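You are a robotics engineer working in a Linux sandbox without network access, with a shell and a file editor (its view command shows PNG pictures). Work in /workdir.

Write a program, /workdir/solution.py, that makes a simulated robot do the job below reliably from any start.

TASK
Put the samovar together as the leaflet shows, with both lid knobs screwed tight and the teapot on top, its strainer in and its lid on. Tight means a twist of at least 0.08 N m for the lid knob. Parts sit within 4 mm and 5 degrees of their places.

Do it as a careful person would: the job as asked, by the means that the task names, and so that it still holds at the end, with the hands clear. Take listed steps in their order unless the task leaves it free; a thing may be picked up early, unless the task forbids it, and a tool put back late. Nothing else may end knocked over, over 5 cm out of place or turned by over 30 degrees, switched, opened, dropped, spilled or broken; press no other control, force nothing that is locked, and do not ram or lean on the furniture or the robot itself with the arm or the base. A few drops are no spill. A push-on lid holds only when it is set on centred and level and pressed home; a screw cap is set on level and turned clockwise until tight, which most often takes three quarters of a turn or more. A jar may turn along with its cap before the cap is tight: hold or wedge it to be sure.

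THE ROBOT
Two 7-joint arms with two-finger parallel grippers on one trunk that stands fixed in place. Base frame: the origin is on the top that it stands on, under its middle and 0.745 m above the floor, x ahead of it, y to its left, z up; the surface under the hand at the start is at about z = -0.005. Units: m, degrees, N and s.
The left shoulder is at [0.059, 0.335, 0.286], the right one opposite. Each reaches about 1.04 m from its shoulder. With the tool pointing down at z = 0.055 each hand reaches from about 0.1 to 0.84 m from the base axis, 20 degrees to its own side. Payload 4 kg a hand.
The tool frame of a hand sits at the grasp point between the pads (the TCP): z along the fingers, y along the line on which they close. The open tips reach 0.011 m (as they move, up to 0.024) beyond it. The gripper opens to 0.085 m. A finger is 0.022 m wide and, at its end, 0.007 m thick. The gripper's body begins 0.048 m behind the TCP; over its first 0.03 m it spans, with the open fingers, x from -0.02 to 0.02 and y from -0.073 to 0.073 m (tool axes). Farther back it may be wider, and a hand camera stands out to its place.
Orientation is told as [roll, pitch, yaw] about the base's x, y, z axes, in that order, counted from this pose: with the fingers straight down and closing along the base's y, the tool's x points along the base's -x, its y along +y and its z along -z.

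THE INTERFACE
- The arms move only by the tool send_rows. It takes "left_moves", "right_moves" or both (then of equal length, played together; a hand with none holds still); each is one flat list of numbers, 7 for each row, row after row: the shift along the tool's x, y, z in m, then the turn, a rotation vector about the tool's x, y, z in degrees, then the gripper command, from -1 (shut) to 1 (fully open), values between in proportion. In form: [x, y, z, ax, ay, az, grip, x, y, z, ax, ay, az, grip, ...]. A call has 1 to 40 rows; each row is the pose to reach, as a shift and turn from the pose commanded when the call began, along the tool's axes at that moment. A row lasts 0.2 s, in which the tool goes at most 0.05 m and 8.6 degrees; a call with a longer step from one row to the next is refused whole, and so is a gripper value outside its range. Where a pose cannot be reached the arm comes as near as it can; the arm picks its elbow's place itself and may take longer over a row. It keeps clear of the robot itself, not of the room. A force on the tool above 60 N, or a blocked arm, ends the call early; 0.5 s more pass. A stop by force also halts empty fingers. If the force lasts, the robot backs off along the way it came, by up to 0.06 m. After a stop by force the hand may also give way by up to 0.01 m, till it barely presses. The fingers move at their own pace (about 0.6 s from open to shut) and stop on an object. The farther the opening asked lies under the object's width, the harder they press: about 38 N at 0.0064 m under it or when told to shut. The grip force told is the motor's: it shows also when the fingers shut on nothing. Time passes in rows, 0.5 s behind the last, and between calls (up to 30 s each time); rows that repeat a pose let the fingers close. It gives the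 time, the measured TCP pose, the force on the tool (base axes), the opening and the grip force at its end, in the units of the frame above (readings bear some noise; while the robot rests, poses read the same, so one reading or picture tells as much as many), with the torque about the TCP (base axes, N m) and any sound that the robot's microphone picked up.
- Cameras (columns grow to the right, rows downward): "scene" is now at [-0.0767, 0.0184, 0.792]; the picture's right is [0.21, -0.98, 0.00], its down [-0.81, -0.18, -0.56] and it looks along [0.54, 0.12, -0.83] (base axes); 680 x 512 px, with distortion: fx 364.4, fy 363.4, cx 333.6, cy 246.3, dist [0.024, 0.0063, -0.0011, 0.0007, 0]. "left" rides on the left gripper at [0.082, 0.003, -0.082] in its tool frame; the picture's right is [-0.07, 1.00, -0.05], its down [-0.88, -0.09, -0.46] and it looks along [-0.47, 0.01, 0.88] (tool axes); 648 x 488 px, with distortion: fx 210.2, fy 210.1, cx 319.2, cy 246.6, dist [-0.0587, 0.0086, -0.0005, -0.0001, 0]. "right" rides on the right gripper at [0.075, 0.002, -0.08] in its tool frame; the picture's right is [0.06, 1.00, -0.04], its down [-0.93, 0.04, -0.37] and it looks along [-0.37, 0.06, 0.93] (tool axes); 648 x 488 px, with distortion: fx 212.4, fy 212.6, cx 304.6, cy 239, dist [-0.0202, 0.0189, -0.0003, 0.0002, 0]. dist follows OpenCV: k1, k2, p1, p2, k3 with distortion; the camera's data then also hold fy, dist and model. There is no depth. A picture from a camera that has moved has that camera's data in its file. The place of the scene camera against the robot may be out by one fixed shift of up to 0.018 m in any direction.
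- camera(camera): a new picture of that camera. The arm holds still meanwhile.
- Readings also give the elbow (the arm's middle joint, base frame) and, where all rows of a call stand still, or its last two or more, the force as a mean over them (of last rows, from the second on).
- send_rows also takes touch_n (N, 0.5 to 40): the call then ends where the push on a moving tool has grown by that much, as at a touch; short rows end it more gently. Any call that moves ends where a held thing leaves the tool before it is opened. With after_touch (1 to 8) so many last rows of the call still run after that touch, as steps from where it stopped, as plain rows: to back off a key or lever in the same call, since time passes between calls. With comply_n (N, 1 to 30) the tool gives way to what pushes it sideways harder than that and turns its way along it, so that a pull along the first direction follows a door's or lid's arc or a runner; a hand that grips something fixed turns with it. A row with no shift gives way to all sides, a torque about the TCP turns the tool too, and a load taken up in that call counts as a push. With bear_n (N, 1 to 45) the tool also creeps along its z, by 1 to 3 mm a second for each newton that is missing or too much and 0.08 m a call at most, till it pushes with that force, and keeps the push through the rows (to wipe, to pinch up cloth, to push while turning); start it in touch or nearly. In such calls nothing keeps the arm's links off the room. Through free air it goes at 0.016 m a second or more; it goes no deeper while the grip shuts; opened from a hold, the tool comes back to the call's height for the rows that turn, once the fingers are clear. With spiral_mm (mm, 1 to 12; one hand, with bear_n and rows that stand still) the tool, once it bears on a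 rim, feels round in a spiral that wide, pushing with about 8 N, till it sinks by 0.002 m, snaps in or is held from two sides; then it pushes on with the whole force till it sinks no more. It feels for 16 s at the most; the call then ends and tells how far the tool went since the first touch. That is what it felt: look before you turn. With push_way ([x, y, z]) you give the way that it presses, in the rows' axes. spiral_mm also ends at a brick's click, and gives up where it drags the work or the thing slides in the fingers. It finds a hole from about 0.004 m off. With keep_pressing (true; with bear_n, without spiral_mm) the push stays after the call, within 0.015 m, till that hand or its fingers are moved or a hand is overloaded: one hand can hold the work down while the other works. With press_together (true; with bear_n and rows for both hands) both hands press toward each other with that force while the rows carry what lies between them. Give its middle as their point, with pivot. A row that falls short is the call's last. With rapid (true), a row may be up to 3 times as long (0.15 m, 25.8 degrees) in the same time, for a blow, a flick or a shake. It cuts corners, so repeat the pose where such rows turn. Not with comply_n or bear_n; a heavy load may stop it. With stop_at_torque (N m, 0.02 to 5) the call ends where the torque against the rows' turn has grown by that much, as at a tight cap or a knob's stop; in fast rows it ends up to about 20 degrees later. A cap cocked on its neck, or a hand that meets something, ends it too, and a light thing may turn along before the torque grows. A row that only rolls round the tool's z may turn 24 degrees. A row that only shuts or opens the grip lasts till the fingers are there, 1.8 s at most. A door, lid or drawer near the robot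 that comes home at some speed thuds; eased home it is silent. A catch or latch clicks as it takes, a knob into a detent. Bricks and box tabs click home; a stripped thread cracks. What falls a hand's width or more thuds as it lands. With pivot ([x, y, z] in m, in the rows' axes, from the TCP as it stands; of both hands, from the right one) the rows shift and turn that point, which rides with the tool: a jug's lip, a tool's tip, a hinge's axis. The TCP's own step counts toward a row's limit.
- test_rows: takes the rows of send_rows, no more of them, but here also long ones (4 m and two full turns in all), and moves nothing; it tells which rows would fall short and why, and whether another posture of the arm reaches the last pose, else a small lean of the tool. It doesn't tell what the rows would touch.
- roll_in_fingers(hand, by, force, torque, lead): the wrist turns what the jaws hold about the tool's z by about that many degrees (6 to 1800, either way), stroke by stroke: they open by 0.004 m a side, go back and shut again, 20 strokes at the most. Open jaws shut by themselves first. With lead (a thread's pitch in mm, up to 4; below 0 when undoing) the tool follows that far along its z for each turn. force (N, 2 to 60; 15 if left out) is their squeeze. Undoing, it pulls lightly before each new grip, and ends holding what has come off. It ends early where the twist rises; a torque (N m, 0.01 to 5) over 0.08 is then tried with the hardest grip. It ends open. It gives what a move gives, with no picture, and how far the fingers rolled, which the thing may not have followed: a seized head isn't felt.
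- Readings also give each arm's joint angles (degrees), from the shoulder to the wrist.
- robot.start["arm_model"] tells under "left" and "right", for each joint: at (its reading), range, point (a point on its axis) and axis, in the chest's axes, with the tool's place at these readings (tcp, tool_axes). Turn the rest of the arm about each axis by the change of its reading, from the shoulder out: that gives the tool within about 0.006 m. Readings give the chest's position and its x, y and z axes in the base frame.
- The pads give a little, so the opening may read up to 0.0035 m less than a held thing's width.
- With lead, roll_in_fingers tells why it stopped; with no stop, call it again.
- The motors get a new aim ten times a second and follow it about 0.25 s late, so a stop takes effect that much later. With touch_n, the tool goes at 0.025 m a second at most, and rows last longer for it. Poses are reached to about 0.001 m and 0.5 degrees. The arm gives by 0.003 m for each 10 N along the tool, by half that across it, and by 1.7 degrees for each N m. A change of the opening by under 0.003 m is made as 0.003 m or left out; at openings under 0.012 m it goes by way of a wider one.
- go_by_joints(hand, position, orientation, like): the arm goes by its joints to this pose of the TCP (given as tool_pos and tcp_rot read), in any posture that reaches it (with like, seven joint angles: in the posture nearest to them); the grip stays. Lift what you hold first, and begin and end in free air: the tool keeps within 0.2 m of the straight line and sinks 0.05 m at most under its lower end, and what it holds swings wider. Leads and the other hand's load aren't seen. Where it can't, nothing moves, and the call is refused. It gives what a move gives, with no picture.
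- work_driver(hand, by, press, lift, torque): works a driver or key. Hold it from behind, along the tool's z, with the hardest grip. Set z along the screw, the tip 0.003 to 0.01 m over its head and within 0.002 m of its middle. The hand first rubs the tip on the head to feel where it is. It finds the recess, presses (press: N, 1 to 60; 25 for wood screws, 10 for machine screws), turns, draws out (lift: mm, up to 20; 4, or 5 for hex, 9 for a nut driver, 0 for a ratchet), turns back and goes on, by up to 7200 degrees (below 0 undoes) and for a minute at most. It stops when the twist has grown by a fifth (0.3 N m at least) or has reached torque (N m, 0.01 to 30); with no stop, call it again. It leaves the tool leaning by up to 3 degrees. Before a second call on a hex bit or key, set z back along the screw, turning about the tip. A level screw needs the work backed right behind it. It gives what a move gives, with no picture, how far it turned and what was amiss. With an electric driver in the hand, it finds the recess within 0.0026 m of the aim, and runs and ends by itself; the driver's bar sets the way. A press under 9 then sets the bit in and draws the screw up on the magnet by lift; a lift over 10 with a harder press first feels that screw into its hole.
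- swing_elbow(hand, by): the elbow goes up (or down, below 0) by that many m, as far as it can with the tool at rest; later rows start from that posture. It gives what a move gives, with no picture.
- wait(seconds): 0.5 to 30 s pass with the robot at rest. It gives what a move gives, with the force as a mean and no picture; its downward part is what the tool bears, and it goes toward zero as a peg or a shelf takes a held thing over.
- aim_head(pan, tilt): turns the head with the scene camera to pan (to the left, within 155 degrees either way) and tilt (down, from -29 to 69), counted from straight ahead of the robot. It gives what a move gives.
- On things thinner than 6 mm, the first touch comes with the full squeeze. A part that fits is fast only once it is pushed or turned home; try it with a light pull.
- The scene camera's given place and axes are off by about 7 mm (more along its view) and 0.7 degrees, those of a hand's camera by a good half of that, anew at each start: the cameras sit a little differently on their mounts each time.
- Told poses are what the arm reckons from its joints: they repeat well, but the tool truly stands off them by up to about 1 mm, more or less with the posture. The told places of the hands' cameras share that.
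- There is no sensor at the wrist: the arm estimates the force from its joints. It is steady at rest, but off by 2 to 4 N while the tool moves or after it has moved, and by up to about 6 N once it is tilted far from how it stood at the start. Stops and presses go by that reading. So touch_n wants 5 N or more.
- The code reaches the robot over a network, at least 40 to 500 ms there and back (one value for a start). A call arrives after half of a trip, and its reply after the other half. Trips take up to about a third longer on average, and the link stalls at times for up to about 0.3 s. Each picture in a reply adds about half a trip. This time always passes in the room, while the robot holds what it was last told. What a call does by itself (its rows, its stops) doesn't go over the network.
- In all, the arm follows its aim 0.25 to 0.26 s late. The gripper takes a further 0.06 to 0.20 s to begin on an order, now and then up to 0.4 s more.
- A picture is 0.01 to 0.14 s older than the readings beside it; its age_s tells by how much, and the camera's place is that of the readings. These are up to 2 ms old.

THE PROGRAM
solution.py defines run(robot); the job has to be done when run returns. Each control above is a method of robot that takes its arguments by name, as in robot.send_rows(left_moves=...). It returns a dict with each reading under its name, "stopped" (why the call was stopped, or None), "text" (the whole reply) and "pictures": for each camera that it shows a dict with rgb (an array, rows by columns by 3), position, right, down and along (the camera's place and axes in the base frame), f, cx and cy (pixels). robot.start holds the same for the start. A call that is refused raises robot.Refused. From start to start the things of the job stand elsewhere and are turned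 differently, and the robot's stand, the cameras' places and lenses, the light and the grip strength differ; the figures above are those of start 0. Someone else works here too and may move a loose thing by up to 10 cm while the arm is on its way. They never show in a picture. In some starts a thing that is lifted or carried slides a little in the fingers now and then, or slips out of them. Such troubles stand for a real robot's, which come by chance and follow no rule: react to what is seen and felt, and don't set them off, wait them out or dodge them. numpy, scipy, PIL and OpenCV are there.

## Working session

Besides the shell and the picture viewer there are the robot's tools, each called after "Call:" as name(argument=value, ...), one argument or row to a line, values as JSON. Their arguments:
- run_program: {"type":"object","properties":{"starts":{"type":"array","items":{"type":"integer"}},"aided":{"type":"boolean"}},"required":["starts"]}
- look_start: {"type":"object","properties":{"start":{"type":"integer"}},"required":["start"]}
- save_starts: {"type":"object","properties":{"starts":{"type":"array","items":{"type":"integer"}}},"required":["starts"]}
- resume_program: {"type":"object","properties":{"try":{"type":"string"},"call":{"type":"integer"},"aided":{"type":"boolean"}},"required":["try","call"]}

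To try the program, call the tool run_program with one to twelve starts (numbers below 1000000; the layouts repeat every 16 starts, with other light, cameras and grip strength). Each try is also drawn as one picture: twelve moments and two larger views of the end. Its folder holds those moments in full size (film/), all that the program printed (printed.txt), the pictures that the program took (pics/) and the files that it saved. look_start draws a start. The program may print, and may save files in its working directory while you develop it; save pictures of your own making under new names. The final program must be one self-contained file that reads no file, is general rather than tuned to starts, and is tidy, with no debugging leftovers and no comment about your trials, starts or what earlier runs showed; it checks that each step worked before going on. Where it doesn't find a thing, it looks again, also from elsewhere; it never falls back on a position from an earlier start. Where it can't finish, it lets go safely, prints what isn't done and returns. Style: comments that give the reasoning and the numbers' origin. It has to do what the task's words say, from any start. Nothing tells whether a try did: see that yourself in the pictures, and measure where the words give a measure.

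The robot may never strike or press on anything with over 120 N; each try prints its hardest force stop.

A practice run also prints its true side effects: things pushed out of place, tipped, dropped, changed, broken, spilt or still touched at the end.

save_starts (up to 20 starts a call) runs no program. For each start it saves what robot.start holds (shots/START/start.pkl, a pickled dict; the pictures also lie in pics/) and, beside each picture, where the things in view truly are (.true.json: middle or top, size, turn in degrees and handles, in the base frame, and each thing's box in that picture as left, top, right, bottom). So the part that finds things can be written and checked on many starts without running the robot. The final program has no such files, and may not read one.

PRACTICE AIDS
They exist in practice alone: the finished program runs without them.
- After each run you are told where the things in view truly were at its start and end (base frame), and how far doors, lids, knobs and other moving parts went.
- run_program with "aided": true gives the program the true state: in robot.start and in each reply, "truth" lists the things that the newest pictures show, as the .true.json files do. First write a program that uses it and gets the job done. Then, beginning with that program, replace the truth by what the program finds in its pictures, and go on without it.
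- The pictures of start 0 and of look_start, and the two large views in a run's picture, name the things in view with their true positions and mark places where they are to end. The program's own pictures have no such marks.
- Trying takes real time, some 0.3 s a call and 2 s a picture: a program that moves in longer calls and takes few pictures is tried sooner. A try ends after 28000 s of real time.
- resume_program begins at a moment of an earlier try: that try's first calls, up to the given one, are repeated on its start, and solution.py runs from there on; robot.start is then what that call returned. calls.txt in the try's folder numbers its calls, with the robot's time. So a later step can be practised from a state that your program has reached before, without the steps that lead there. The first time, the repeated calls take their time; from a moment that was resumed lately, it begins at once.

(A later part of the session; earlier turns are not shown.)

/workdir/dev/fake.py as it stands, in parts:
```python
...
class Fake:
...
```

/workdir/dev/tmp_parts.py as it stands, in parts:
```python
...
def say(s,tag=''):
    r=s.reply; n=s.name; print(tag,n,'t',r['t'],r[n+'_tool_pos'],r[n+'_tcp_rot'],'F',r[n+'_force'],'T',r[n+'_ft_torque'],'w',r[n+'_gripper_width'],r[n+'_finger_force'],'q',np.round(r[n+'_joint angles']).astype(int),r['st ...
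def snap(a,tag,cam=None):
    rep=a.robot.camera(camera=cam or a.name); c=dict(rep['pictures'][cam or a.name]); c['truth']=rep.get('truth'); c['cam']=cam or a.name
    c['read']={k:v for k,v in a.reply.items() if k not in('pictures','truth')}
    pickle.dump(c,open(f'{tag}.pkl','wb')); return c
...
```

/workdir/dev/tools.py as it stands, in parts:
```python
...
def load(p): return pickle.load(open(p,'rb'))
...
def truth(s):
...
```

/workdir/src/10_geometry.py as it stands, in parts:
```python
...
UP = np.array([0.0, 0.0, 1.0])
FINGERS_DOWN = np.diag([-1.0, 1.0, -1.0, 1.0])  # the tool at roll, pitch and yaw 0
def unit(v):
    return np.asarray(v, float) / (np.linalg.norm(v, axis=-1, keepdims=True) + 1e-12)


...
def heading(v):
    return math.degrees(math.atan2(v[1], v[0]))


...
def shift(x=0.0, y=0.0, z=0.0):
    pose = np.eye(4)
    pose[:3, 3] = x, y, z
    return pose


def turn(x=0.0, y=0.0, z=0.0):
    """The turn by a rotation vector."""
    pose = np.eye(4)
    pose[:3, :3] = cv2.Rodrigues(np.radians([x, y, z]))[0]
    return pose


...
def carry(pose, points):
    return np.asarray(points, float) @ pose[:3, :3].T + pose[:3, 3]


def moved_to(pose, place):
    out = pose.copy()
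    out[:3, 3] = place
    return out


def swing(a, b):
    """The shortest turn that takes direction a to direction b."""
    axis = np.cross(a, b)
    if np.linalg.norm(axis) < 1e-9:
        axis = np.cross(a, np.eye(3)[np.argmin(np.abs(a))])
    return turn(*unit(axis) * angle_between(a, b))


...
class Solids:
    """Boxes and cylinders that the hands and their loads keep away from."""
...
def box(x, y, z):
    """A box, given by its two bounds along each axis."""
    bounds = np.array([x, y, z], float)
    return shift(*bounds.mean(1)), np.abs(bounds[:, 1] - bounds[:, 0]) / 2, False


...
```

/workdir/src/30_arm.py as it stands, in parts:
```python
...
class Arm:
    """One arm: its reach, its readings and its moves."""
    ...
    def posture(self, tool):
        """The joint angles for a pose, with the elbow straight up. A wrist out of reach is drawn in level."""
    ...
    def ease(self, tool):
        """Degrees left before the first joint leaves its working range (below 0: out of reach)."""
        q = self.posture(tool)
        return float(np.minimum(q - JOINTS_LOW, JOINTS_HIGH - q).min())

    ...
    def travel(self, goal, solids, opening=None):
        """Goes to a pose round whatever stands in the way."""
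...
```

View /workdir/runs/015_start14/film.png

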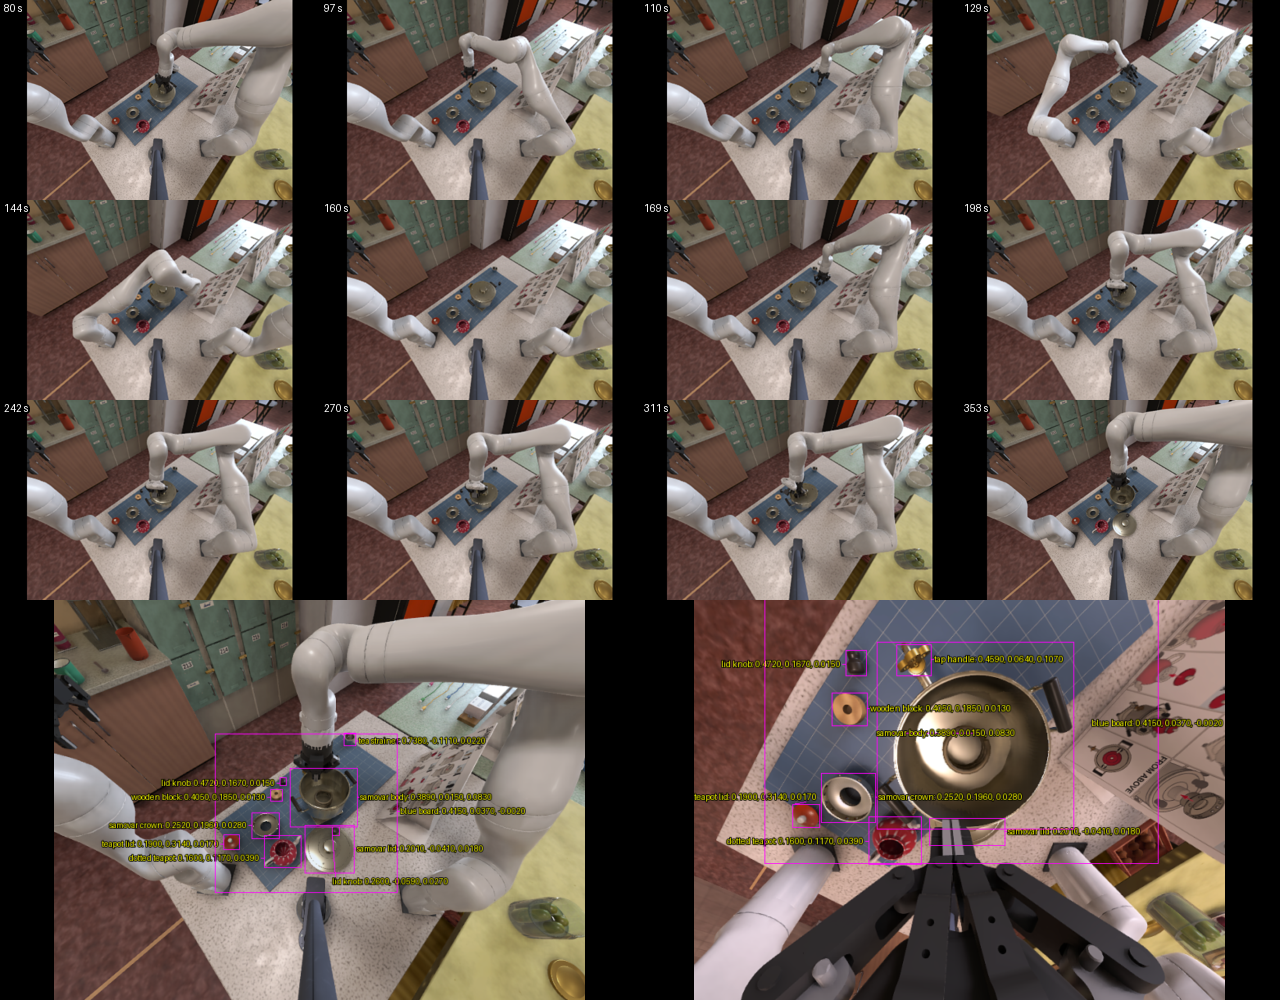

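```bash
cd /workdir && python3 -c "
import cv2,scipy,numpy;print(cv2.__version__,scipy.__version__,numpy.__version__,hasattr(cv2,'SIFT_create'))
import sys;print(sys.version)
import pickle
s=pickle.load(open('shots/3/start.pkl','rb'))
print({k:(v if k not in('pictures','arm_model','text') else '..') for k,v in s.items()})
for k,c in s['pictures'].items(): print(k,{a:(b if a!='rgb' else b.shape) for a,b in c.items()})
sys.path.insert(0,'dev')
import tools
S={}
for n in range(16):
    for k,v in tools.truth(n).items():
        for t in v: S.setdefault(k,set()).add(tuple(t['size']))
print(S)
print(tools.truth(3)['lid knob'],tools.truth(3)['samovar leaflet'])
for n in list(range(33)):
    s=pickle.load(open(f'shots/{n}/start.pkl','rb')); print(n,[round(c['f']) for c in s['pictures'].values()],list(s['pictures']),s['left_tool_pos'],s['right_tool_pos'])
"; df -h . | tail -1
```

```text
4.12.0 1.16.1 2.3.5 True
3.13.15 (main, Aug  5 2026, 12:25:43) [GCC 15.3.0]
{'stopped': None, 'text': '..', 't': 0.0, 'left_tool_pos': [0.4336, 0.154, 0.3468], 'left_tcp_rot': [-0.1, -0.1, 0.1], 'left_force': [0.0, 0.0, 0.0], 'left_ft_torque': [0.0, 0.0, 0.0], 'left_gripper_width': 0.0852, 'left_finger_force': 0.1, 'left_joint angles': [0.9, 16.6, -33.1, 82.4, 9.0, 83.5, 146.0], 'left_elbow': [0.1771, 0.334, 0.69], 'right_tool_pos': [0.4919, -0.2316, 0.2984], 'right_tcp_rot': [0.0, -0.1, -0.1], 'right_force': [0.0, 0.0, 0.0], 'right_ft_torque': [0.0, 0.0, 0.0], 'right_gripper_width': 0.0852, 'right_finger_force': 0.1, 'right_joint angles': [-23.9, 30.1, -59.8, 83.4, 26.0, 81.2, 143.5], 'right_elbow': [0.2451, -0.4209, 0.653], 'chest position': [-0.0003, -0.0, 0.2858], 'chest axes': [[1.0, -0.0002, 0.0], [0.0002, 1.0, 0.0], [0.0, 0.0, 1.0]], 'head pan, tilt': [-12.6, 65.2], 'pictures': '..', 'arm_model':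 '..'}
scene {'position': array([-0.0903, -0.0156,  0.7798]), 'right': array([-0.2185, -0.9758,  0.    ]), 'down': array([-0.8855,  0.1983, -0.4201]), 'along': array([ 0.4099, -0.0918, -0.9075]), 'f': 282.5, 'cx': 335.8, 'cy': 250.2, 'fy': 282.0, 'dist': array([ 0.0315, -0.0019,  0.0002, -0.0004,  0.    ]), 'model': 'radial', 'age_s': 0.05, 'rgb': (512, 680, 3)}
right {'position': array([ 0.4119, -0.2281,  0.3753]), 'right': array([-0.0024,  0.9979, -0.0646]), 'down': array([0.8969, 0.0307, 0.4411]), 'along': array([ 0.4422, -0.0568, -0.8951]), 'f': 249.8, 'cx': 329.5, 'cy': 244.9, 'fy': 249.4, 'dist': array([-0.0134, -0.0077,  0.0002,  0.0008,  0.    ]), 'model': 'radial', 'age_s': 0.047, 'rgb': (488, 648, 3)}
left {'position': array([0.3564, 0.1614, 0.4285]), 'right': array([-0.0809,  0.9951, -0.0559]), 'down': array([0.9024, 0.0969, 0.4198]), 'along': array([ 0.4232, -0.0165, -0.9059]), 'f': 193.1, 'cx': 331.8, 'cy': 237.5, 'fy': 192.6, 'dist': array([-0.0151,  0.0057, -0.    , -0.0015,  0.    ]), 'model': 'radial', 'age_s': 0.031, 'rgb': (488, 648, 3)}
{'blue board': {(0.72, 0.33, 0.009)}, 'dotted teapot': {(0.156, 0.091, 0.072)}, 'lid knob': {(0.025, 0.025, 0.03)}, 'samovar body': {(0.24, 0.243, 0.16)}, 'samovar crown': {(0.094, 0.094, 0.05)}, 'samovar leaflet': {(0.42, 0.193, 0.265)}, 'samovar lid': {(0.176, 0.176, 0.036)}, 'tap handle': {(0.038, 0.021, 0.064)}, 'tea strainer': {(0.055, 0.053, 0.039)}, 'teapot lid': {(0.056, 0.056, 0.029)}, 'wooden block': {(0.05, 0.05, 0.02)}}
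[{'name': 'lid knob', 'centre': [0.692, 0.001, 0.013], 'size': [0.025, 0.025, 0.03], 'yaw': -144.0, 'tilt': 90, 'foot_top_z': [0.0, 0.025], 'box': [460, 291, 479, 311]}, {'name': 'lid knob', 'centre': [0.791, -0.116, 0.013], 'size': [0.025, 0.025, 0.03], 'yaw': 132.0, 'tilt': 90, 'foot_top_z': [0.0, 0.025], 'box': [388, 331, 406, 347]}] [{'name': 'samovar leaflet', 'centre': [0.446, -0.411, 0.124], 'size': [0.42, 0.193, 0.265], 'yaw': 134.0, 'tilt': 0, 'foot_top_z': [-0.009, 0.257], 'box': [-65, -84, 375, 325]}]
0 [364, 212, 210] ['scene', 'right', 'left'] [0.4161, 0.1961, 0.339] [0.4293, -0.163, 0.3324]
1 [377, 225, 336] ['scene', 'right', 'left'] [0.3315, 0.1783, 0.3801] [0.4224, -0.1825, 0.3172]
2 [309, 252, 252] ['scene', 'right', 'left'] [0.4621, 0.2857, 0.3045] [0.4304, -0.1649, 0.3032]
3 [282, 250, 193] ['scene', 'right', 'left'] [0.4336, 0.154, 0.3468] [0.4919, -0.2316, 0.2984]
4 [332, 191, 264] ['scene', 'right', 'left'] [0.4685, 0.445, 0.3533] [0.3751, -0.0287, 0.3193]
5 [298, 289, 182] ['scene', 'right', 'left'] [0.4809, 0.4292, 0.3123] [0.4587, -0.0365, 0.3697]
6 [362, 204, 204] ['scene', 'right', 'left'] [0.4356, 0.1469, 0.336] [0.3604, -0.1086, 0.3523]
7 [309, 160, 206] ['scene', 'right', 'left'] [0.4534, 0.5586, 0.3124] [0.3761, 0.0146, 0.373]
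8 [295, 188, 241] ['scene', 'right', 'left'] [0.3731, 0.5041, 0.3645] [0.3759, 0.0036, 0.3537]
9 [371, 200, 234] ['scene', 'right', 'left'] [0.3941, 0.2366, 0.3358] [0.3664, -0.0843, 0.3693]
10 [315, 191, 199] ['scene', 'right', 'left'] [0.3568, 0.1199, 0.3802] [0.4283, -0.167, 0.2966]
11 [322, 157, 183] ['scene', 'right', 'left'] [0.387, 0.249, 0.3921] [0.3651, -0.0885, 0.3839]
12 [322, 168, 334] ['scene', 'right', 'left'] [0.3293, 0.3205, 0.3817] [0.3762, -0.0015, 0.3718]
13 [329, 205, 265] ['scene', 'right', 'left'] [0.4348, 0.3263, 0.3496] [0.4534, -0.0777, 0.3834]
14 [280, 221, 228] ['scene', 'right', 'left'] [0.4023, 0.2224, 0.3273] [0.3642, -0.096, 0.3655]
15 [376, 213, 170] ['scene', 'right', 'left'] [0.3297, 0.181, 0.3875] [0.4307, -0.1609, 0.3031]
16 [263, 204, 251] ['scene', 'right', 'left'] [0.4874, 0.2403, 0.3271] [0.3618, -0.1023, 0.3748]
17 [298, 186, 216] ['scene', 'right', 'left'] [0.4239, 0.1789, 0.3461] [0.4173, -0.1918, 0.3313]
18 [351, 202, 206] ['scene', 'right', 'left'] [0.4106, 0.2076, 0.3978] [0.447, -0.1081, 0.3078]
19 [325, 182, 243] ['scene', 'right', 'left'] [0.3414, 0.1597, 0.3879] [0.3522, -0.1317, 0.383]
20 [320, 196, 272] ['scene', 'right', 'left'] [0.3657, 0.2783, 0.3813] [0.4493, -0.0988, 0.2983]
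21 [304, 206, 169] ['scene', 'right', 'left'] [0.3372, 0.3124, 0.3945] [0.45, -0.094, 0.299]
22 [288, 245, 200] ['scene', 'right', 'left'] [0.4232, 0.1797, 0.3346] [0.4845, -0.2462, 0.3344]
23 [355, 240, 245] ['scene', 'right', 'left'] [0.4097, 0.6317, 0.3402] [0.3689, 0.073, 0.4013]
24 [294, 215, 208] ['scene', 'right', 'left'] [0.3945, 0.4507, 0.2985] [0.376, 0.0094, 0.3496]
25 [256, 206, 218] ['scene', 'right', 'left'] [0.4377, 0.3219, 0.3591] [0.3689, -0.0717, 0.3753]
26 [373, 182, 195] ['scene', 'right', 'left'] [0.4103, 0.2078, 0.3613] [0.3581, -0.1155, 0.3803]
27 [329, 226, 188] ['scene', 'right', 'left'] [0.3982, 0.2297, 0.3068] [0.4311, -0.1599, 0.3228]
28 [341, 259, 281] ['scene', 'right', 'left'] [0.4143, 0.4196, 0.3172] [0.3762, -0.0165, 0.3199]
29 [312, 242, 200] ['scene', 'right', 'left'] [0.5049, 0.3721, 0.3119] [0.3642, -0.0924, 0.3381]
30 [323, 201, 198] ['scene', 'right', 'left'] [0.3771, 0.2635, 0.3736] [0.3701, -0.0697, 0.3849]
31 [334, 206, 200] ['scene', 'right', 'left'] [0.4321, 0.1578, 0.3501] [0.3555, -0.1241, 0.387]
32 [305, 224, 213] ['scene', 'right', 'left'] [0.4821, 0.2506, 0.3338] [0.434, -0.1517, 0.3198]
/dev/vda        252G  1.9G   80G   3% /
```

```bash
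cd /workdir && cat > dev/e7.py <<'EOF'
SIGHT=np.array([-math.sin(math.radians(16)),0,math.cos(math.radians(16))])
EYE=np.array([0.08,0,-0.08])
def eyeing(a,target,span,lean,bearing,roll):
    out=heading(target-a.shoulder)
    way=(turn(z=out+bearing)@turn(y=lean))[:3,2]
    level=turn(z=out+180+roll)@FINGERS_DOWN@turn(y=16)
    tool=swing(UP,way)@level
    return moved_to(tool,target+span*way-tool[:3,:3]@EYE)
def run(robot):
    arms=[Arm(robot,n) for n in('left','right')]
    T=robot.start['truth']; b=[t for t in T if t['name']=='blue board'][0]
    B=shift(*b['centre'])@turn(z=b['yaw'])
    sol=Solids([box((-2,2),(-2,2),(-0.1,0.28)),box((-0.15,0.03),(-0.06,0.06),(0,1))])
    def park(a):
        s=1 if a.name=='left' else -1
        a.travel(shift(0.3,0.58*s,0.40)@turn(z=180+45*s)@FINGERS_DOWN,sol)
    for a in arms: park(a); say(a)
    snap(arms[0],'v00',cam='scene')
    k=1
    for a in arms:
        for x,lean,bearing,roll in[(-0.25,18,180,0),(-0.08,22,90,-80),(0,12,180,140),(0.08,22,-90,80),(0.25,18,0,0)]:
            target=carry(B,[x,0,0])
            for pull in np.arange(0,0.3,0.03):
                t=target-pull*unit((target-a.shoulder)*[1,1,0])*np.sign(np.linalg.norm((target-a.shoulder)[:2])-0.42)
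                tool=eyeing(a,t,0.44,lean,bearing,roll)
                tool[2,3]=max(tool[2,3],0.325)
                if a.ease(tool)>3: break
            print(a.name,x,'pull',pull,tool[:3,3],a.posture(tool).round())
            try: a.travel(tool,sol)
            except Trouble as e: print(e); continue
            say(a); snap(a,f'v{k:02d}'); k+=1
        park(a)
EOF
cat src/10_geometry.py src/30_arm.py dev/tmp_parts.py dev/e7.py > solution.py
cd tmp && cat > t2.py <<'EOF'
import sys; sys.path.insert(0,'/workdir/dev')
from fake import *
import solution
solution.snap=lambda *a,**k:None; solution.say=lambda *a:None
for n in (0,1,7,8,4):
    print('==',n); solution.run(Fake(n))
EOF
python3 t2.py
```

```text
== 0
left -0.25 pull 0.0 [ 0.5135 -0.0535  0.325 ] [-40.  17.   0.  92.  -0.  36.   0.]
left -0.08 pull 0.06 [0.5676 0.1397 0.325 ] [ -3.  46.   0.  45. -33. 108. 111.]
left 0 pull 0.0 [0.4026 0.0036 0.3413] [ -50.   24.    0.   71.   10.   88. -152.]
left 0.08 pull 0.0 [ 0.2696 -0.067   0.325 ] [ -82.   34.    0.   68.   29.  102. -122.]
left 0.25 pull 0.0 [0.3049 0.1475 0.3403] [-37.   1.   0.  99.  -0.  82.   0.]
right -0.25 pull 0.0 [ 0.4831 -0.2012  0.325 ] [ 17.  -3.   0. 116.  -0.  33.   0.]
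right -0.08 pull 0.0 [0.4031 0.1028 0.325 ] [ 69.  48.   0.  42. -34. 109. 109.]
right 0 pull 0.0 [ 0.449  -0.0342  0.3413] [  31.   26.    0.   67.   10.   89. -152.]
right 0.08 pull 0.0 [ 0.5193 -0.0554  0.325 ] [  13.   45.    0.   47.   33.  107. -112.]
right 0.25 pull 0.0 [0.2819 0.2288 0.3403] [ 68.  47.   0.  29.  -0. 106.   0.]
== 1
left -0.25 pull 0.0 [ 0.5188 -0.078   0.325 ] [-42.  20.   0.  89.  -0.  37.   0.]
left -0.08 pull 0.06 [0.574  0.1051 0.325 ] [ -7.  49.   0.  39. -34. 110. 108.]
left 0 pull 0.0 [ 0.3992 -0.0279  0.3423] [ -53.   27.    0.   66.   10.   89. -152.]
left 0.08 pull 0.0 [ 0.2557 -0.0944  0.325 ] [ -84.   36.    0.   65.   30.  103. -120.]
left 0.25 pull 0.0 [0.2913 0.1013 0.3413] [-45.   4.   0.  96.  -0.  82.   0.]
right -0.25 pull 0.0 [ 0.4839 -0.2217  0.325 ] [ 14.  -3.   0. 117.   0.  33.  -0.]
right -0.08 pull 0.0 [0.4093 0.076  0.325 ] [ 67.  45.   0.  47. -33. 107. 112.]
right 0 pull 0.0 [ 0.4438 -0.0682  0.3423] [  28.   22.    0.   73.   10.   87. -153.]
right 0.08 pull 0.0 [ 0.5095 -0.0966  0.325 ] [   9.   41.    0.   55.   32.  105. -116.]
right 0.25 pull 0.0 [0.2738 0.1879 0.3413] [68. 38.  0. 46.  0. 98. -0.]
== 7
left -0.25 pull 0.0 [0.6092 0.1774 0.325 ] [-16.  14.   0.  97.   0.  35.  -0.]
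left -0.08 pull 0.03 [0.6113 0.3312 0.325 ] [ 17.  48.   0.  42. -34. 109. 110.]
left 0 pull 0.0 [0.4716 0.1347 0.3433] [ -32.   21.    0.   74.   10.   87. -153.]
left 0.08 pull 0.0 [0.3512 0.0054 0.325 ] [ -68.   32.    0.   71.   29.  101. -124.]
left 0.25 pull 0.0 [0.3056 0.147  0.3423] [-37.   1.   0.  99.   0.  82.   0.]
right -0.25 pull 0.0 [0.6298 0.0481 0.325 ] [34. 29.  0. 74. -0. 43.  0.]
right -0.08 pull 0.18 [0.3318 0.155  0.325 ] [ 78.  49.   0.  40. -34. 109. 109.]
right 0 pull 0.03 [0.4972 0.0892 0.3433] [  39.   47.    0.   29.   10.  106. -147.]
right 0.08 pull 0.09 [ 0.5145 -0.0225  0.325 ] [  17.   47.    0.   43.   33.  109. -110.]
right 0.25 pull 0.0 [0.2827 0.2282 0.3423] [ 68.  47.   0.  29.  -0. 106.   0.]
== 8
left -0.25 pull 0.0 [0.6166 0.1934 0.325 ] [-14.  15.   0.  96.  -0.  35.   0.]
left -0.08 pull 0.03 [0.6141 0.3464 0.325 ] [ 19.  48.   0.  41. -34. 109. 109.]
left 0 pull 0.0 [0.4802 0.1456 0.3373] [ -30.   22.    0.   75.   10.   86. -153.]
left 0.08 pull 0.0 [0.3635 0.0124 0.325 ] [ -66.   33.    0.   70.   29.  101. -123.]
left 0.25 pull 0.0 [0.3139 0.1515 0.3363] [-35.   2.   0.  99.  -0.  81.   0.]
right -0.25 pull 0.0 [0.6396 0.0669 0.325 ] [34. 32.  0. 70.  0. 45. -0.]
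right -0.08 pull 0.21 [0.3179 0.1476 0.325 ] [ 79.  46.   0.  45. -33. 108. 111.]
right 0 pull 0.03 [0.5054 0.1011 0.3373] [  39.   51.    0.   22.   11.  108. -146.]
right 0.08 pull 0.09 [ 0.522  -0.0134  0.325 ] [  18.   49.    0.   39.   34.  110. -108.]
right 0.25 pull 0.0 [0.2906 0.2313 0.3363] [ 68.  48.   0.  27.  -0. 107.   0.]
== 4
left -0.25 pull 0.0 [ 0.499  -0.0863  0.325 ] [-43.  19.   0.  90.   0.  37.  -0.]
left -0.08 pull 0.06 [0.5675 0.11   0.325 ] [ -6.  48.   0.  41. -34. 109. 109.]
left 0 pull 0.0 [ 0.4003 -0.0158  0.3383] [ -52.   25.    0.   69.   10.   88. -152.]
left 0.08 pull 0.0 [ 0.2707 -0.0795  0.325 ] [ -82.   35.    0.   66.   30.  102. -121.]
left 0.25 pull 0.0 [0.3223 0.1462 0.3373] [-35.   3.   0.  98.  -0.  81.   0.]
right -0.25 pull 0.0 [ 0.4602 -0.2321  0.325 ] [ 14.  -7.   0. 120.   0.  33.  -0.]
right -0.08 pull 0.0 [0.4005 0.0796 0.325 ] [ 68.  45.   0.  48. -33. 107. 112.]
right 0 pull 0.0 [ 0.4456 -0.0552  0.3383] [  29.   24.    0.   71.   10.   87. -153.]
right 0.08 pull 0.0 [ 0.5201 -0.0738  0.325 ] [  11.   44.    0.   50.   32.  106. -113.]
right 0.25 pull 0.0 [0.2998 0.2256 0.3373] [ 67.  48.   0.  28.   0. 106.  -0.]
```

Call:
run_program(
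  starts=[0,1,2,3,4,5,6,7,8,9,10,11],
  aided=true,
)

```text
start 0: the program ran to its end; ended at 71 s after 29 calls; force stops 0; side effects: none; picture: runs/016_start0/film.png
truly, at the start (base frame, m): tap handle middle [0.54, 0.147, 0.036], turned -46.0 degrees; samovar lid middle [0.594, -0.205, 0.022], turned -84.0 degrees; samovar crown middle [0.356, 0.2, 0.029], turned 123.0 degrees; dotted teapot middle [0.191, 0.15, 0.04], turned -58.0 degrees; tea strainer middle [0.752, -0.142, 0.023], turned -84.0 degrees; teapot lid middle [0.172, 0.331, 0.009], turned 66.0 degrees; lid knob middle [0.678, -0.006, 0.016], turned 121.0 degrees; lid knob middle [0.722, -0.064, 0.016], turned -151.0 degrees; samovar body middle [0.432, -0.006, 0.084], turned 138.0 degrees; wooden block middle [0.44, 0.16, 0.014], turned -132.0 degrees; samovar leaflet middle [0.47, -0.428, 0.128], turned 136.0 degrees; blue board middle [0.448, 0.012, -0.001], turned 138.0 degrees
truly, at the end (base frame, m): tap handle middle [0.54, 0.147, 0.036], turned -46.0 degrees; samovar lid middle [0.594, -0.205, 0.022], turned -84.0 degrees; samovar crown middle [0.356, 0.2, 0.029], turned 123.0 degrees; dotted teapot middle [0.191, 0.15, 0.04], turned -58.0 degrees; tea strainer middle [0.752, -0.142, 0.023], turned -84.0 degrees; teapot lid middle [0.172, 0.331, 0.009], turned 66.0 degrees; lid knob middle [0.678, -0.006, 0.016], turned 121.0 degrees; lid knob middle [0.722, -0.064, 0.016], turned -151.0 degrees; gherkin middle [0.111, -0.59, 0.162], turned -77.0 degrees; gherkin middle [0.09, -0.57, 0.164], turned -37.0 degrees; open gherkin jar middle [0.09, -0.591, 0.174], turned -117.0 degrees; samovar leaflet middle [0.47, -0.428, 0.128], turned 136.0 degrees
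.58, 0.3999] [-0.3, -0.1, 135.0] F [1.2, 1.2, 0.2] T [-0.01, 0.0, 0.11] w 0.0853 0.0 q [-36   4  11  85  -1  91   3] None {}
left -0.25 pull 0.0 [ 0.5135 -0.0535  0.325 ] [-40.  17.   0.  92.  -0.  36.   0.]
 left t 19.6 [0.5131, -0.0538, 0.3252] [-0.1, 34.1, 139.7] F [1.0, 0.0, 0.8] T [-0.09, 0.42, -0.08] w 0.0853 0.1 q [ 22  19 -25  92  16  37 -13] None {}
left -0.08 pull 0.06 [0.5676 0.1397 0.325 ] [ -3.  46.   0.  45. -33. 108. 111.]
 left t 23.4 [0.5681, 0.1398, 0.3249] [4.7, 37.5, 62.4] F [0.7, 1.2, 0.2] T [-0.3, 0.39, 0.1] w 0.0853 0.0 q [-13  54 -55  44   4 103  91] None {}
left 0 pull 0.0 [0.4026 0.0036 0.3413] [ -50.   24.    0.   71.   10.   88. -152.]
 left t 31.4 [0.4024, 0.0037, 0.3418] [7.8, 6.4, -78.0] F [0.1, 0.8, -0.5] T [-0.01, 0.16, -0.02] w 0.0853 0.1 q [  52   23    4   71    8   87 -151] None {}
left 0.08 pull 0.0 [ 0.2696 -0.067   0.325 ] [ -82.   34.    0.   68.   29.  102. -122.]
 left t 34.4 [0.2698, -0.0668, 0.3248] [-4.5, 37.7, -141.0] F [-0.4, 1.9, 3.5] T [-0.52, 0.46, 0.07] w 0.0853 0.1 q [  77   34   -8   68   33  103 -125] None {}
left 0.25 pull 0.0 [0.3049 0.1475 0.3403] [-37.   1.   0.  99.  -0.  82.   0.]
 left t 38.1 [0.3043, 0.1479, 0.3401] [-0.1, -2.2, 143.4] F [1.4, 0.6, 0.7] T [-0.19, 0.38, 0.21] w 0.0853 0.1 q [ 19   2 -18  99   1  82   0] None {}
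right -0.25 pull 0.0 [ 0.4831 -0.2012  0.325 ] [ 17.  -3.   0. 116.  -0.  33.   0.]
 right t 45.6 [0.483, -0.2011, 0.3249] [-0.1, 34.1, -163.3] F [1.1, -0.3, 0.0] T [0.03, -0.06, 0.28] w 0.0853 0.1 q [ -3  -2 -19 116  -2  32   2] None {}
right -0.08 pull 0.0 [0.4031 0.1028 0.325 ] [ 69.  48.   0.  42. -34. 109. 109.]
 right t 49.3 [0.4026, 0.1032, 0.3252] [4.5, 37.9, 134.9] F [0.2, 1.7, 0.1] T [-0.32, -0.2, -0.21] w 0.0853 0.1 q [  72   48    8   42   28  107 -107] None {}
right 0 pull 0.0 [ 0.449  -0.0342  0.3413] [  31.   26.    0.   67.   10.   89. -152.]
 right t 57.3 [0.4493, -0.0341, 0.3423] [8.0, 6.5, 3.0] F [0.8, -0.2, -0.8] T [0.17, 0.03, -0.02] w 0.0853 0.1 q [  2  36 -57  66  19  90 130] None {}
right 0.08 pull 0.0 [ 0.5193 -0.0554  0.325 ] [  13.   45.    0.   47.   33.  107. -112.]
 right t 60.1 [0.5204, -0.0555, 0.325] [-4.8, 37.5, -52.0] F [0.0, 0.6, -0.3] T [0.34, 0.04, 0.18] w 0.0853 0.1 q [ -2  52 -48  46  -1 102  95] None {}
right 0.25 pull 0.0 [0.2819 0.2288 0.3403] [ 68.  47.   0.  29.  -0. 106.   0.]
 right t 63.5 [0.282, 0.2289, 0.3405] [0.0, -1.7, -111.9] F [1.0, -0.5, 0.8] T [0.19, -0.01, 0.15] w 0.0853 0.2 q [ 64  48 -19  29  14 106  -5] None {}

start 1: the program ran to its end; ended at 72 s after 29 calls; force stops 0; side effects: none; picture: runs/016_start1/film.png
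truly, at the start (base frame, m): tap handle middle [0.472, 0.164, 0.037], turned 127.0 degrees; samovar lid middle [0.673, -0.271, 0.023], turned 28.0 degrees; samovar crown middle [0.364, 0.186, 0.03], turned 39.0 degrees; dotted teapot middle [0.157, 0.07, 0.041], turned -39.0 degrees; tea strainer middle [0.793, -0.129, 0.024], turned -155.0 degrees; teapot lid middle [0.193, 0.224, 0.019], turned -59.0 degrees; lid knob middle [0.6, 0.012, 0.017], turned 59.0 degrees; lid knob middle [0.519, 0.113, 0.017], turned 87.0 degrees; samovar body middle [0.43, -0.04, 0.085], turned 140.0 degrees; blue board middle [0.445, -0.022, 0.0], turned 140.0 degrees; samovar leaflet middle [0.41, -0.475, 0.128], turned 147.0 degrees; wooden block middle [0.431, 0.126, 0.015], turned -130.0 degrees
truly, at the end (base frame, m): tap handle middle [0.472, 0.164, 0.037], turned 127.0 degrees; samovar lid middle [0.673, -0.271, 0.023], turned 28.0 degrees; samovar crown middle [0.364, 0.186, 0.03], turned 39.0 degrees; dotted teapot middle [0.157, 0.07, 0.041], turned -39.0 degrees; tea strainer middle [0.793, -0.129, 0.024], turned -155.0 degrees; teapot lid middle [0.193, 0.224, 0.019], turned -59.0 degrees; lid knob middle [0.6, 0.012, 0.017], turned 59.0 degrees; lid knob middle [0.519, 0.113, 0.017], turned 87.0 degrees; gherkin middle [0.082, -0.623, 0.163], turned -90.0 degrees; gherkin middle [0.065, -0.599, 0.165], turned -50.0 degrees; open gherkin jar middle [0.062, -0.619, 0.175], turned -130.0 degrees; gherkin middle [0.058, -0.64, 0.162], turned -130.0 degrees; gherkin middle [0.041, -0.615, 0.166], turned -10.0 degrees; samovar leaflet middle [0.41, -0.475, 0.128], turned 147.0 degrees
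, 0.4003] [-0.4, 0.0, 135.0] F [-1.9, -0.2, -0.2] T [0.06, -0.33, -0.07] w 0.0851 0.1 q [-53   5  -7  85   0  91   1] None {}
left -0.25 pull 0.0 [ 0.5188 -0.078   0.325 ] [-42.  20.   0.  89.  -0.  37.   0.]
 left t 19.9 [0.5182, -0.0784, 0.3253] [0.0, 33.9, 138.5] F [2.9, -0.9, 0.4] T [0.33, 0.54, -0.28] w 0.0851 0.1 q [46 20  6 89 -4 38  3] None {}
left -0.08 pull 0.06 [0.574  0.1051 0.325 ] [ -7.  49.   0.  39. -34. 110. 108.]
 left t 23.8 [0.5739, 0.1051, 0.3254] [4.7, 37.6, 60.1] F [1.4, -0.5, 0.6] T [-0.05, 0.18, -0.44] w 0.0851 0.0 q [ -1  52 -25  38 -17 106 101] None {}
left 0 pull 0.0 [ 0.3992 -0.0279  0.3423] [ -53.   27.    0.   66.   10.   89. -152.]
 left t 31.8 [0.3991, -0.0279, 0.3421] [7.6, 6.8, -81.0] F [2.2, 0.8, 0.6] T [-0.18, 0.37, -0.03] w 0.0851 0.1 q [  71   28   32   67   -4   89 -140] None {}
left 0.08 pull 0.0 [ 0.2557 -0.0944  0.325 ] [ -84.   36.    0.   65.   30.  103. -120.]
 left t 34.8 [0.2553, -0.0946, 0.3249] [-4.7, 37.6, -145.1] F [1.6, -0.4, 2.1] T [-0.04, 0.36, 0.05] w 0.0851 0.0 q [  95   36   20   65   21   99 -112] None {}
left 0.25 pull 0.0 [0.2913 0.1013 0.3413] [-45.   4.   0.  96.  -0.  82.   0.]
 left t 38.5 [0.2914, 0.102, 0.3416] [0.1, -2.1, 135.5] F [0.8, -1.2, 1.2] T [0.14, 0.01, -0.09] w 0.0851 0.0 q [52  3  9 97 -1 82  1] None {}
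right -0.25 pull 0.0 [ 0.4839 -0.2217  0.325 ] [ 14.  -3.   0. 117.   0.  33.  -0.]
 right t 46.1 [0.4837, -0.221, 0.3252] [-0.2, 33.9, -165.7] F [-2.6, 0.8, -0.9] T [-0.17, -0.51, -0.08] w 0.0851 0.0 q [-21  -3 -33 116  -5  33   6] None {}
right -0.08 pull 0.0 [0.4093 0.076  0.325 ] [ 67.  45.   0.  47. -33. 107. 112.]
 right t 50.0 [0.4083, 0.0769, 0.3246] [4.6, 37.9, 132.2] F [-1.4, -0.7, -1.3] T [-0.22, -0.41, 0.26] w 0.0851 0.0 q [  68   45    4   47   31  106 -111] None {}
right 0 pull 0.0 [ 0.4438 -0.0682  0.3423] [  28.   22.    0.   73.   10.   87. -153.]
 right t 58.3 [0.4436, -0.0676, 0.3421] [7.6, 6.8, 0.1] F [-2.5, -0.8, -0.5] T [0.13, -0.47, -0.14] w 0.0851 0.0 q [ -6  35 -65  71  21  90 126] None {}
right 0.08 pull 0.0 [ 0.5095 -0.0966  0.325 ] [   9.   41.    0.   55.   32.  105. -116.]
 right t 61.1 [0.51, -0.0961, 0.3246] [-4.8, 37.5, -54.2] F [-2.8, -0.3, 0.3] T [0.21, -0.41, -0.31] w 0.0851 0.1 q [-10  50 -54  54   1  99  94] None {}
right 0.25 pull 0.0 [0.2738 0.1879 0.3413] [68. 38.  0. 46.  0. 98. -0.]
 right t 64.6 [0.2741, 0.1883, 0.3419] [0.2, -1.9, -112.6] F [-2.1, -0.8, -1.2] T [-0.09, -0.37, -0.03] w 0.0851 0.0 q [ 58  40 -24  45  16  99  -8] None {}

start 2: the program ran to its end; ended at 71 s after 29 calls; force stops 0; side effects: none; picture: runs/016_start2/film.png
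truly, at the start (base frame, m): tap handle middle [0.516, 0.159, 0.032], turned -39.0 degrees; samovar lid middle [0.53, -0.218, 0.018], turned -35.0 degrees; samovar crown middle [0.34, 0.215, 0.025], turned 107.0 degrees; dotted teapot middle [0.175, 0.123, 0.036], turned -60.0 degrees; tea strainer middle [0.719, -0.163, 0.019], turned 169.0 degrees; teapot lid middle [0.299, 0.402, 0.011], turned 174.0 degrees; lid knob middle [0.604, 0.087, 0.006], turned 74.0 degrees; lid knob middle [0.633, 0.027, 0.012], turned 8.0 degrees; samovar body middle [0.407, 0.017, 0.08], turned 129.0 degrees; wooden block middle [0.442, 0.18, 0.01], turned -141.0 degrees; samovar leaflet middle [0.377, -0.399, 0.123], turned 127.0 degrees; blue board middle [0.426, 0.032, -0.005], turned 129.0 degrees
truly, at the end (base frame, m): tap handle middle [0.516, 0.159, 0.032], turned -39.0 degrees; samovar lid middle [0.53, -0.218, 0.018], turned -35.0 degrees; samovar crown middle [0.34, 0.215, 0.025], turned 107.0 degrees; dotted teapot middle [0.175, 0.123, 0.036], turned -60.0 degrees; tea strainer middle [0.719, -0.163, 0.019], turned 169.0 degrees; teapot lid middle [0.299, 0.402, 0.011], turned 174.0 degrees; lid knob middle [0.604, 0.087, 0.006], turned 74.0 degrees; lid knob middle [0.633, 0.027, 0.012], turned 8.0 degrees; samovar leaflet middle [0.377, -0.399, 0.123], turned 127.0 degrees; gherkin middle [-0.053, -0.483, 0.158], turned -101.0 degrees
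 0.4004] [-0.2, -0.1, 134.8] F [0.5, -0.4, 0.0] T [0.14, 0.15, 0.23] w 0.0851 0.1 q [-34   4  14  85  -1  91   3] None {}
left -0.25 pull 0.0 [ 0.4686 -0.0543  0.325 ] [-43.  13.   0.  98.   0.  35.  -0.]
 left t 20.0 [0.4684, -0.0541, 0.3247] [0.2, 33.9, 137.1] F [0.9, -0.5, -1.3] T [0.11, 0.03, 0.02] w 0.0851 0.0 q [  9  18 -45  97  26  38 -22] None {}
left -0.08 pull 0.03 [0.5628 0.1302 0.325 ] [ -4.  46.   0.  46. -33. 108. 111.]
 left t 23.5 [0.5619, 0.1304, 0.3263] [4.4, 37.8, 61.0] F [0.4, -3.0, 1.3] T [0.33, -0.03, -0.32] w 0.0851 0.0 q [-15  60 -74  44  19 104  84] None {}
left 0 pull 0.0 [0.3806 0.0235 0.3373] [ -51.   20.    0.   78.   10.   85. -154.]
 left t 31.4 [0.3808, 0.0235, 0.337] [7.7, 6.7, -77.4] F [0.2, 2.1, -0.3] T [-0.1, 0.06, -0.01] w 0.0851 0.1 q [  42   20  -13   77   14   86 -158] None {}
left 0.08 pull 0.0 [ 0.2616 -0.0426  0.325 ] [ -82.   31.    0.   73.   28.  101. -125.]
 left t 34.5 [0.261, -0.0421, 0.3251] [-4.5, 37.9, -138.9] F [-0.6, 0.7, -1.1] T [0.16, -0.17, 0.11] w 0.0851 0.1 q [  68   33  -24   73   38  106 -134] None {}
left 0.25 pull 0.0 [0.3163 0.2026 0.3363] [-26.  -2.   0. 103.  -0.  81.   0.]
 left t 38.2 [0.3158, 0.2033, 0.336] [-0.1, -1.9, 153.7] F [0.2, -0.1, -0.7] T [0.0, 0.13, 0.1] w 0.0851 0.1 q [ -5  -1 -30 102   0  81   1] None {}
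right -0.25 pull 0.0 [ 0.4333 -0.2104  0.325 ] [ 18. -10.   0. 122.  -0.  34.   0.]
 right t 45.7 [0.4331, -0.2109, 0.3252] [0.2, 34.0, -162.0] F [0.6, -1.8, -0.6] T [0.43, 0.11, 0.34] w 0.0851 0.1 q [ -1 -10 -15 122  -8  34   8] None {}
right -0.08 pull 0.0 [0.3647 0.1086 0.325 ] [ 73.  45.   0.  48. -33. 107. 112.]
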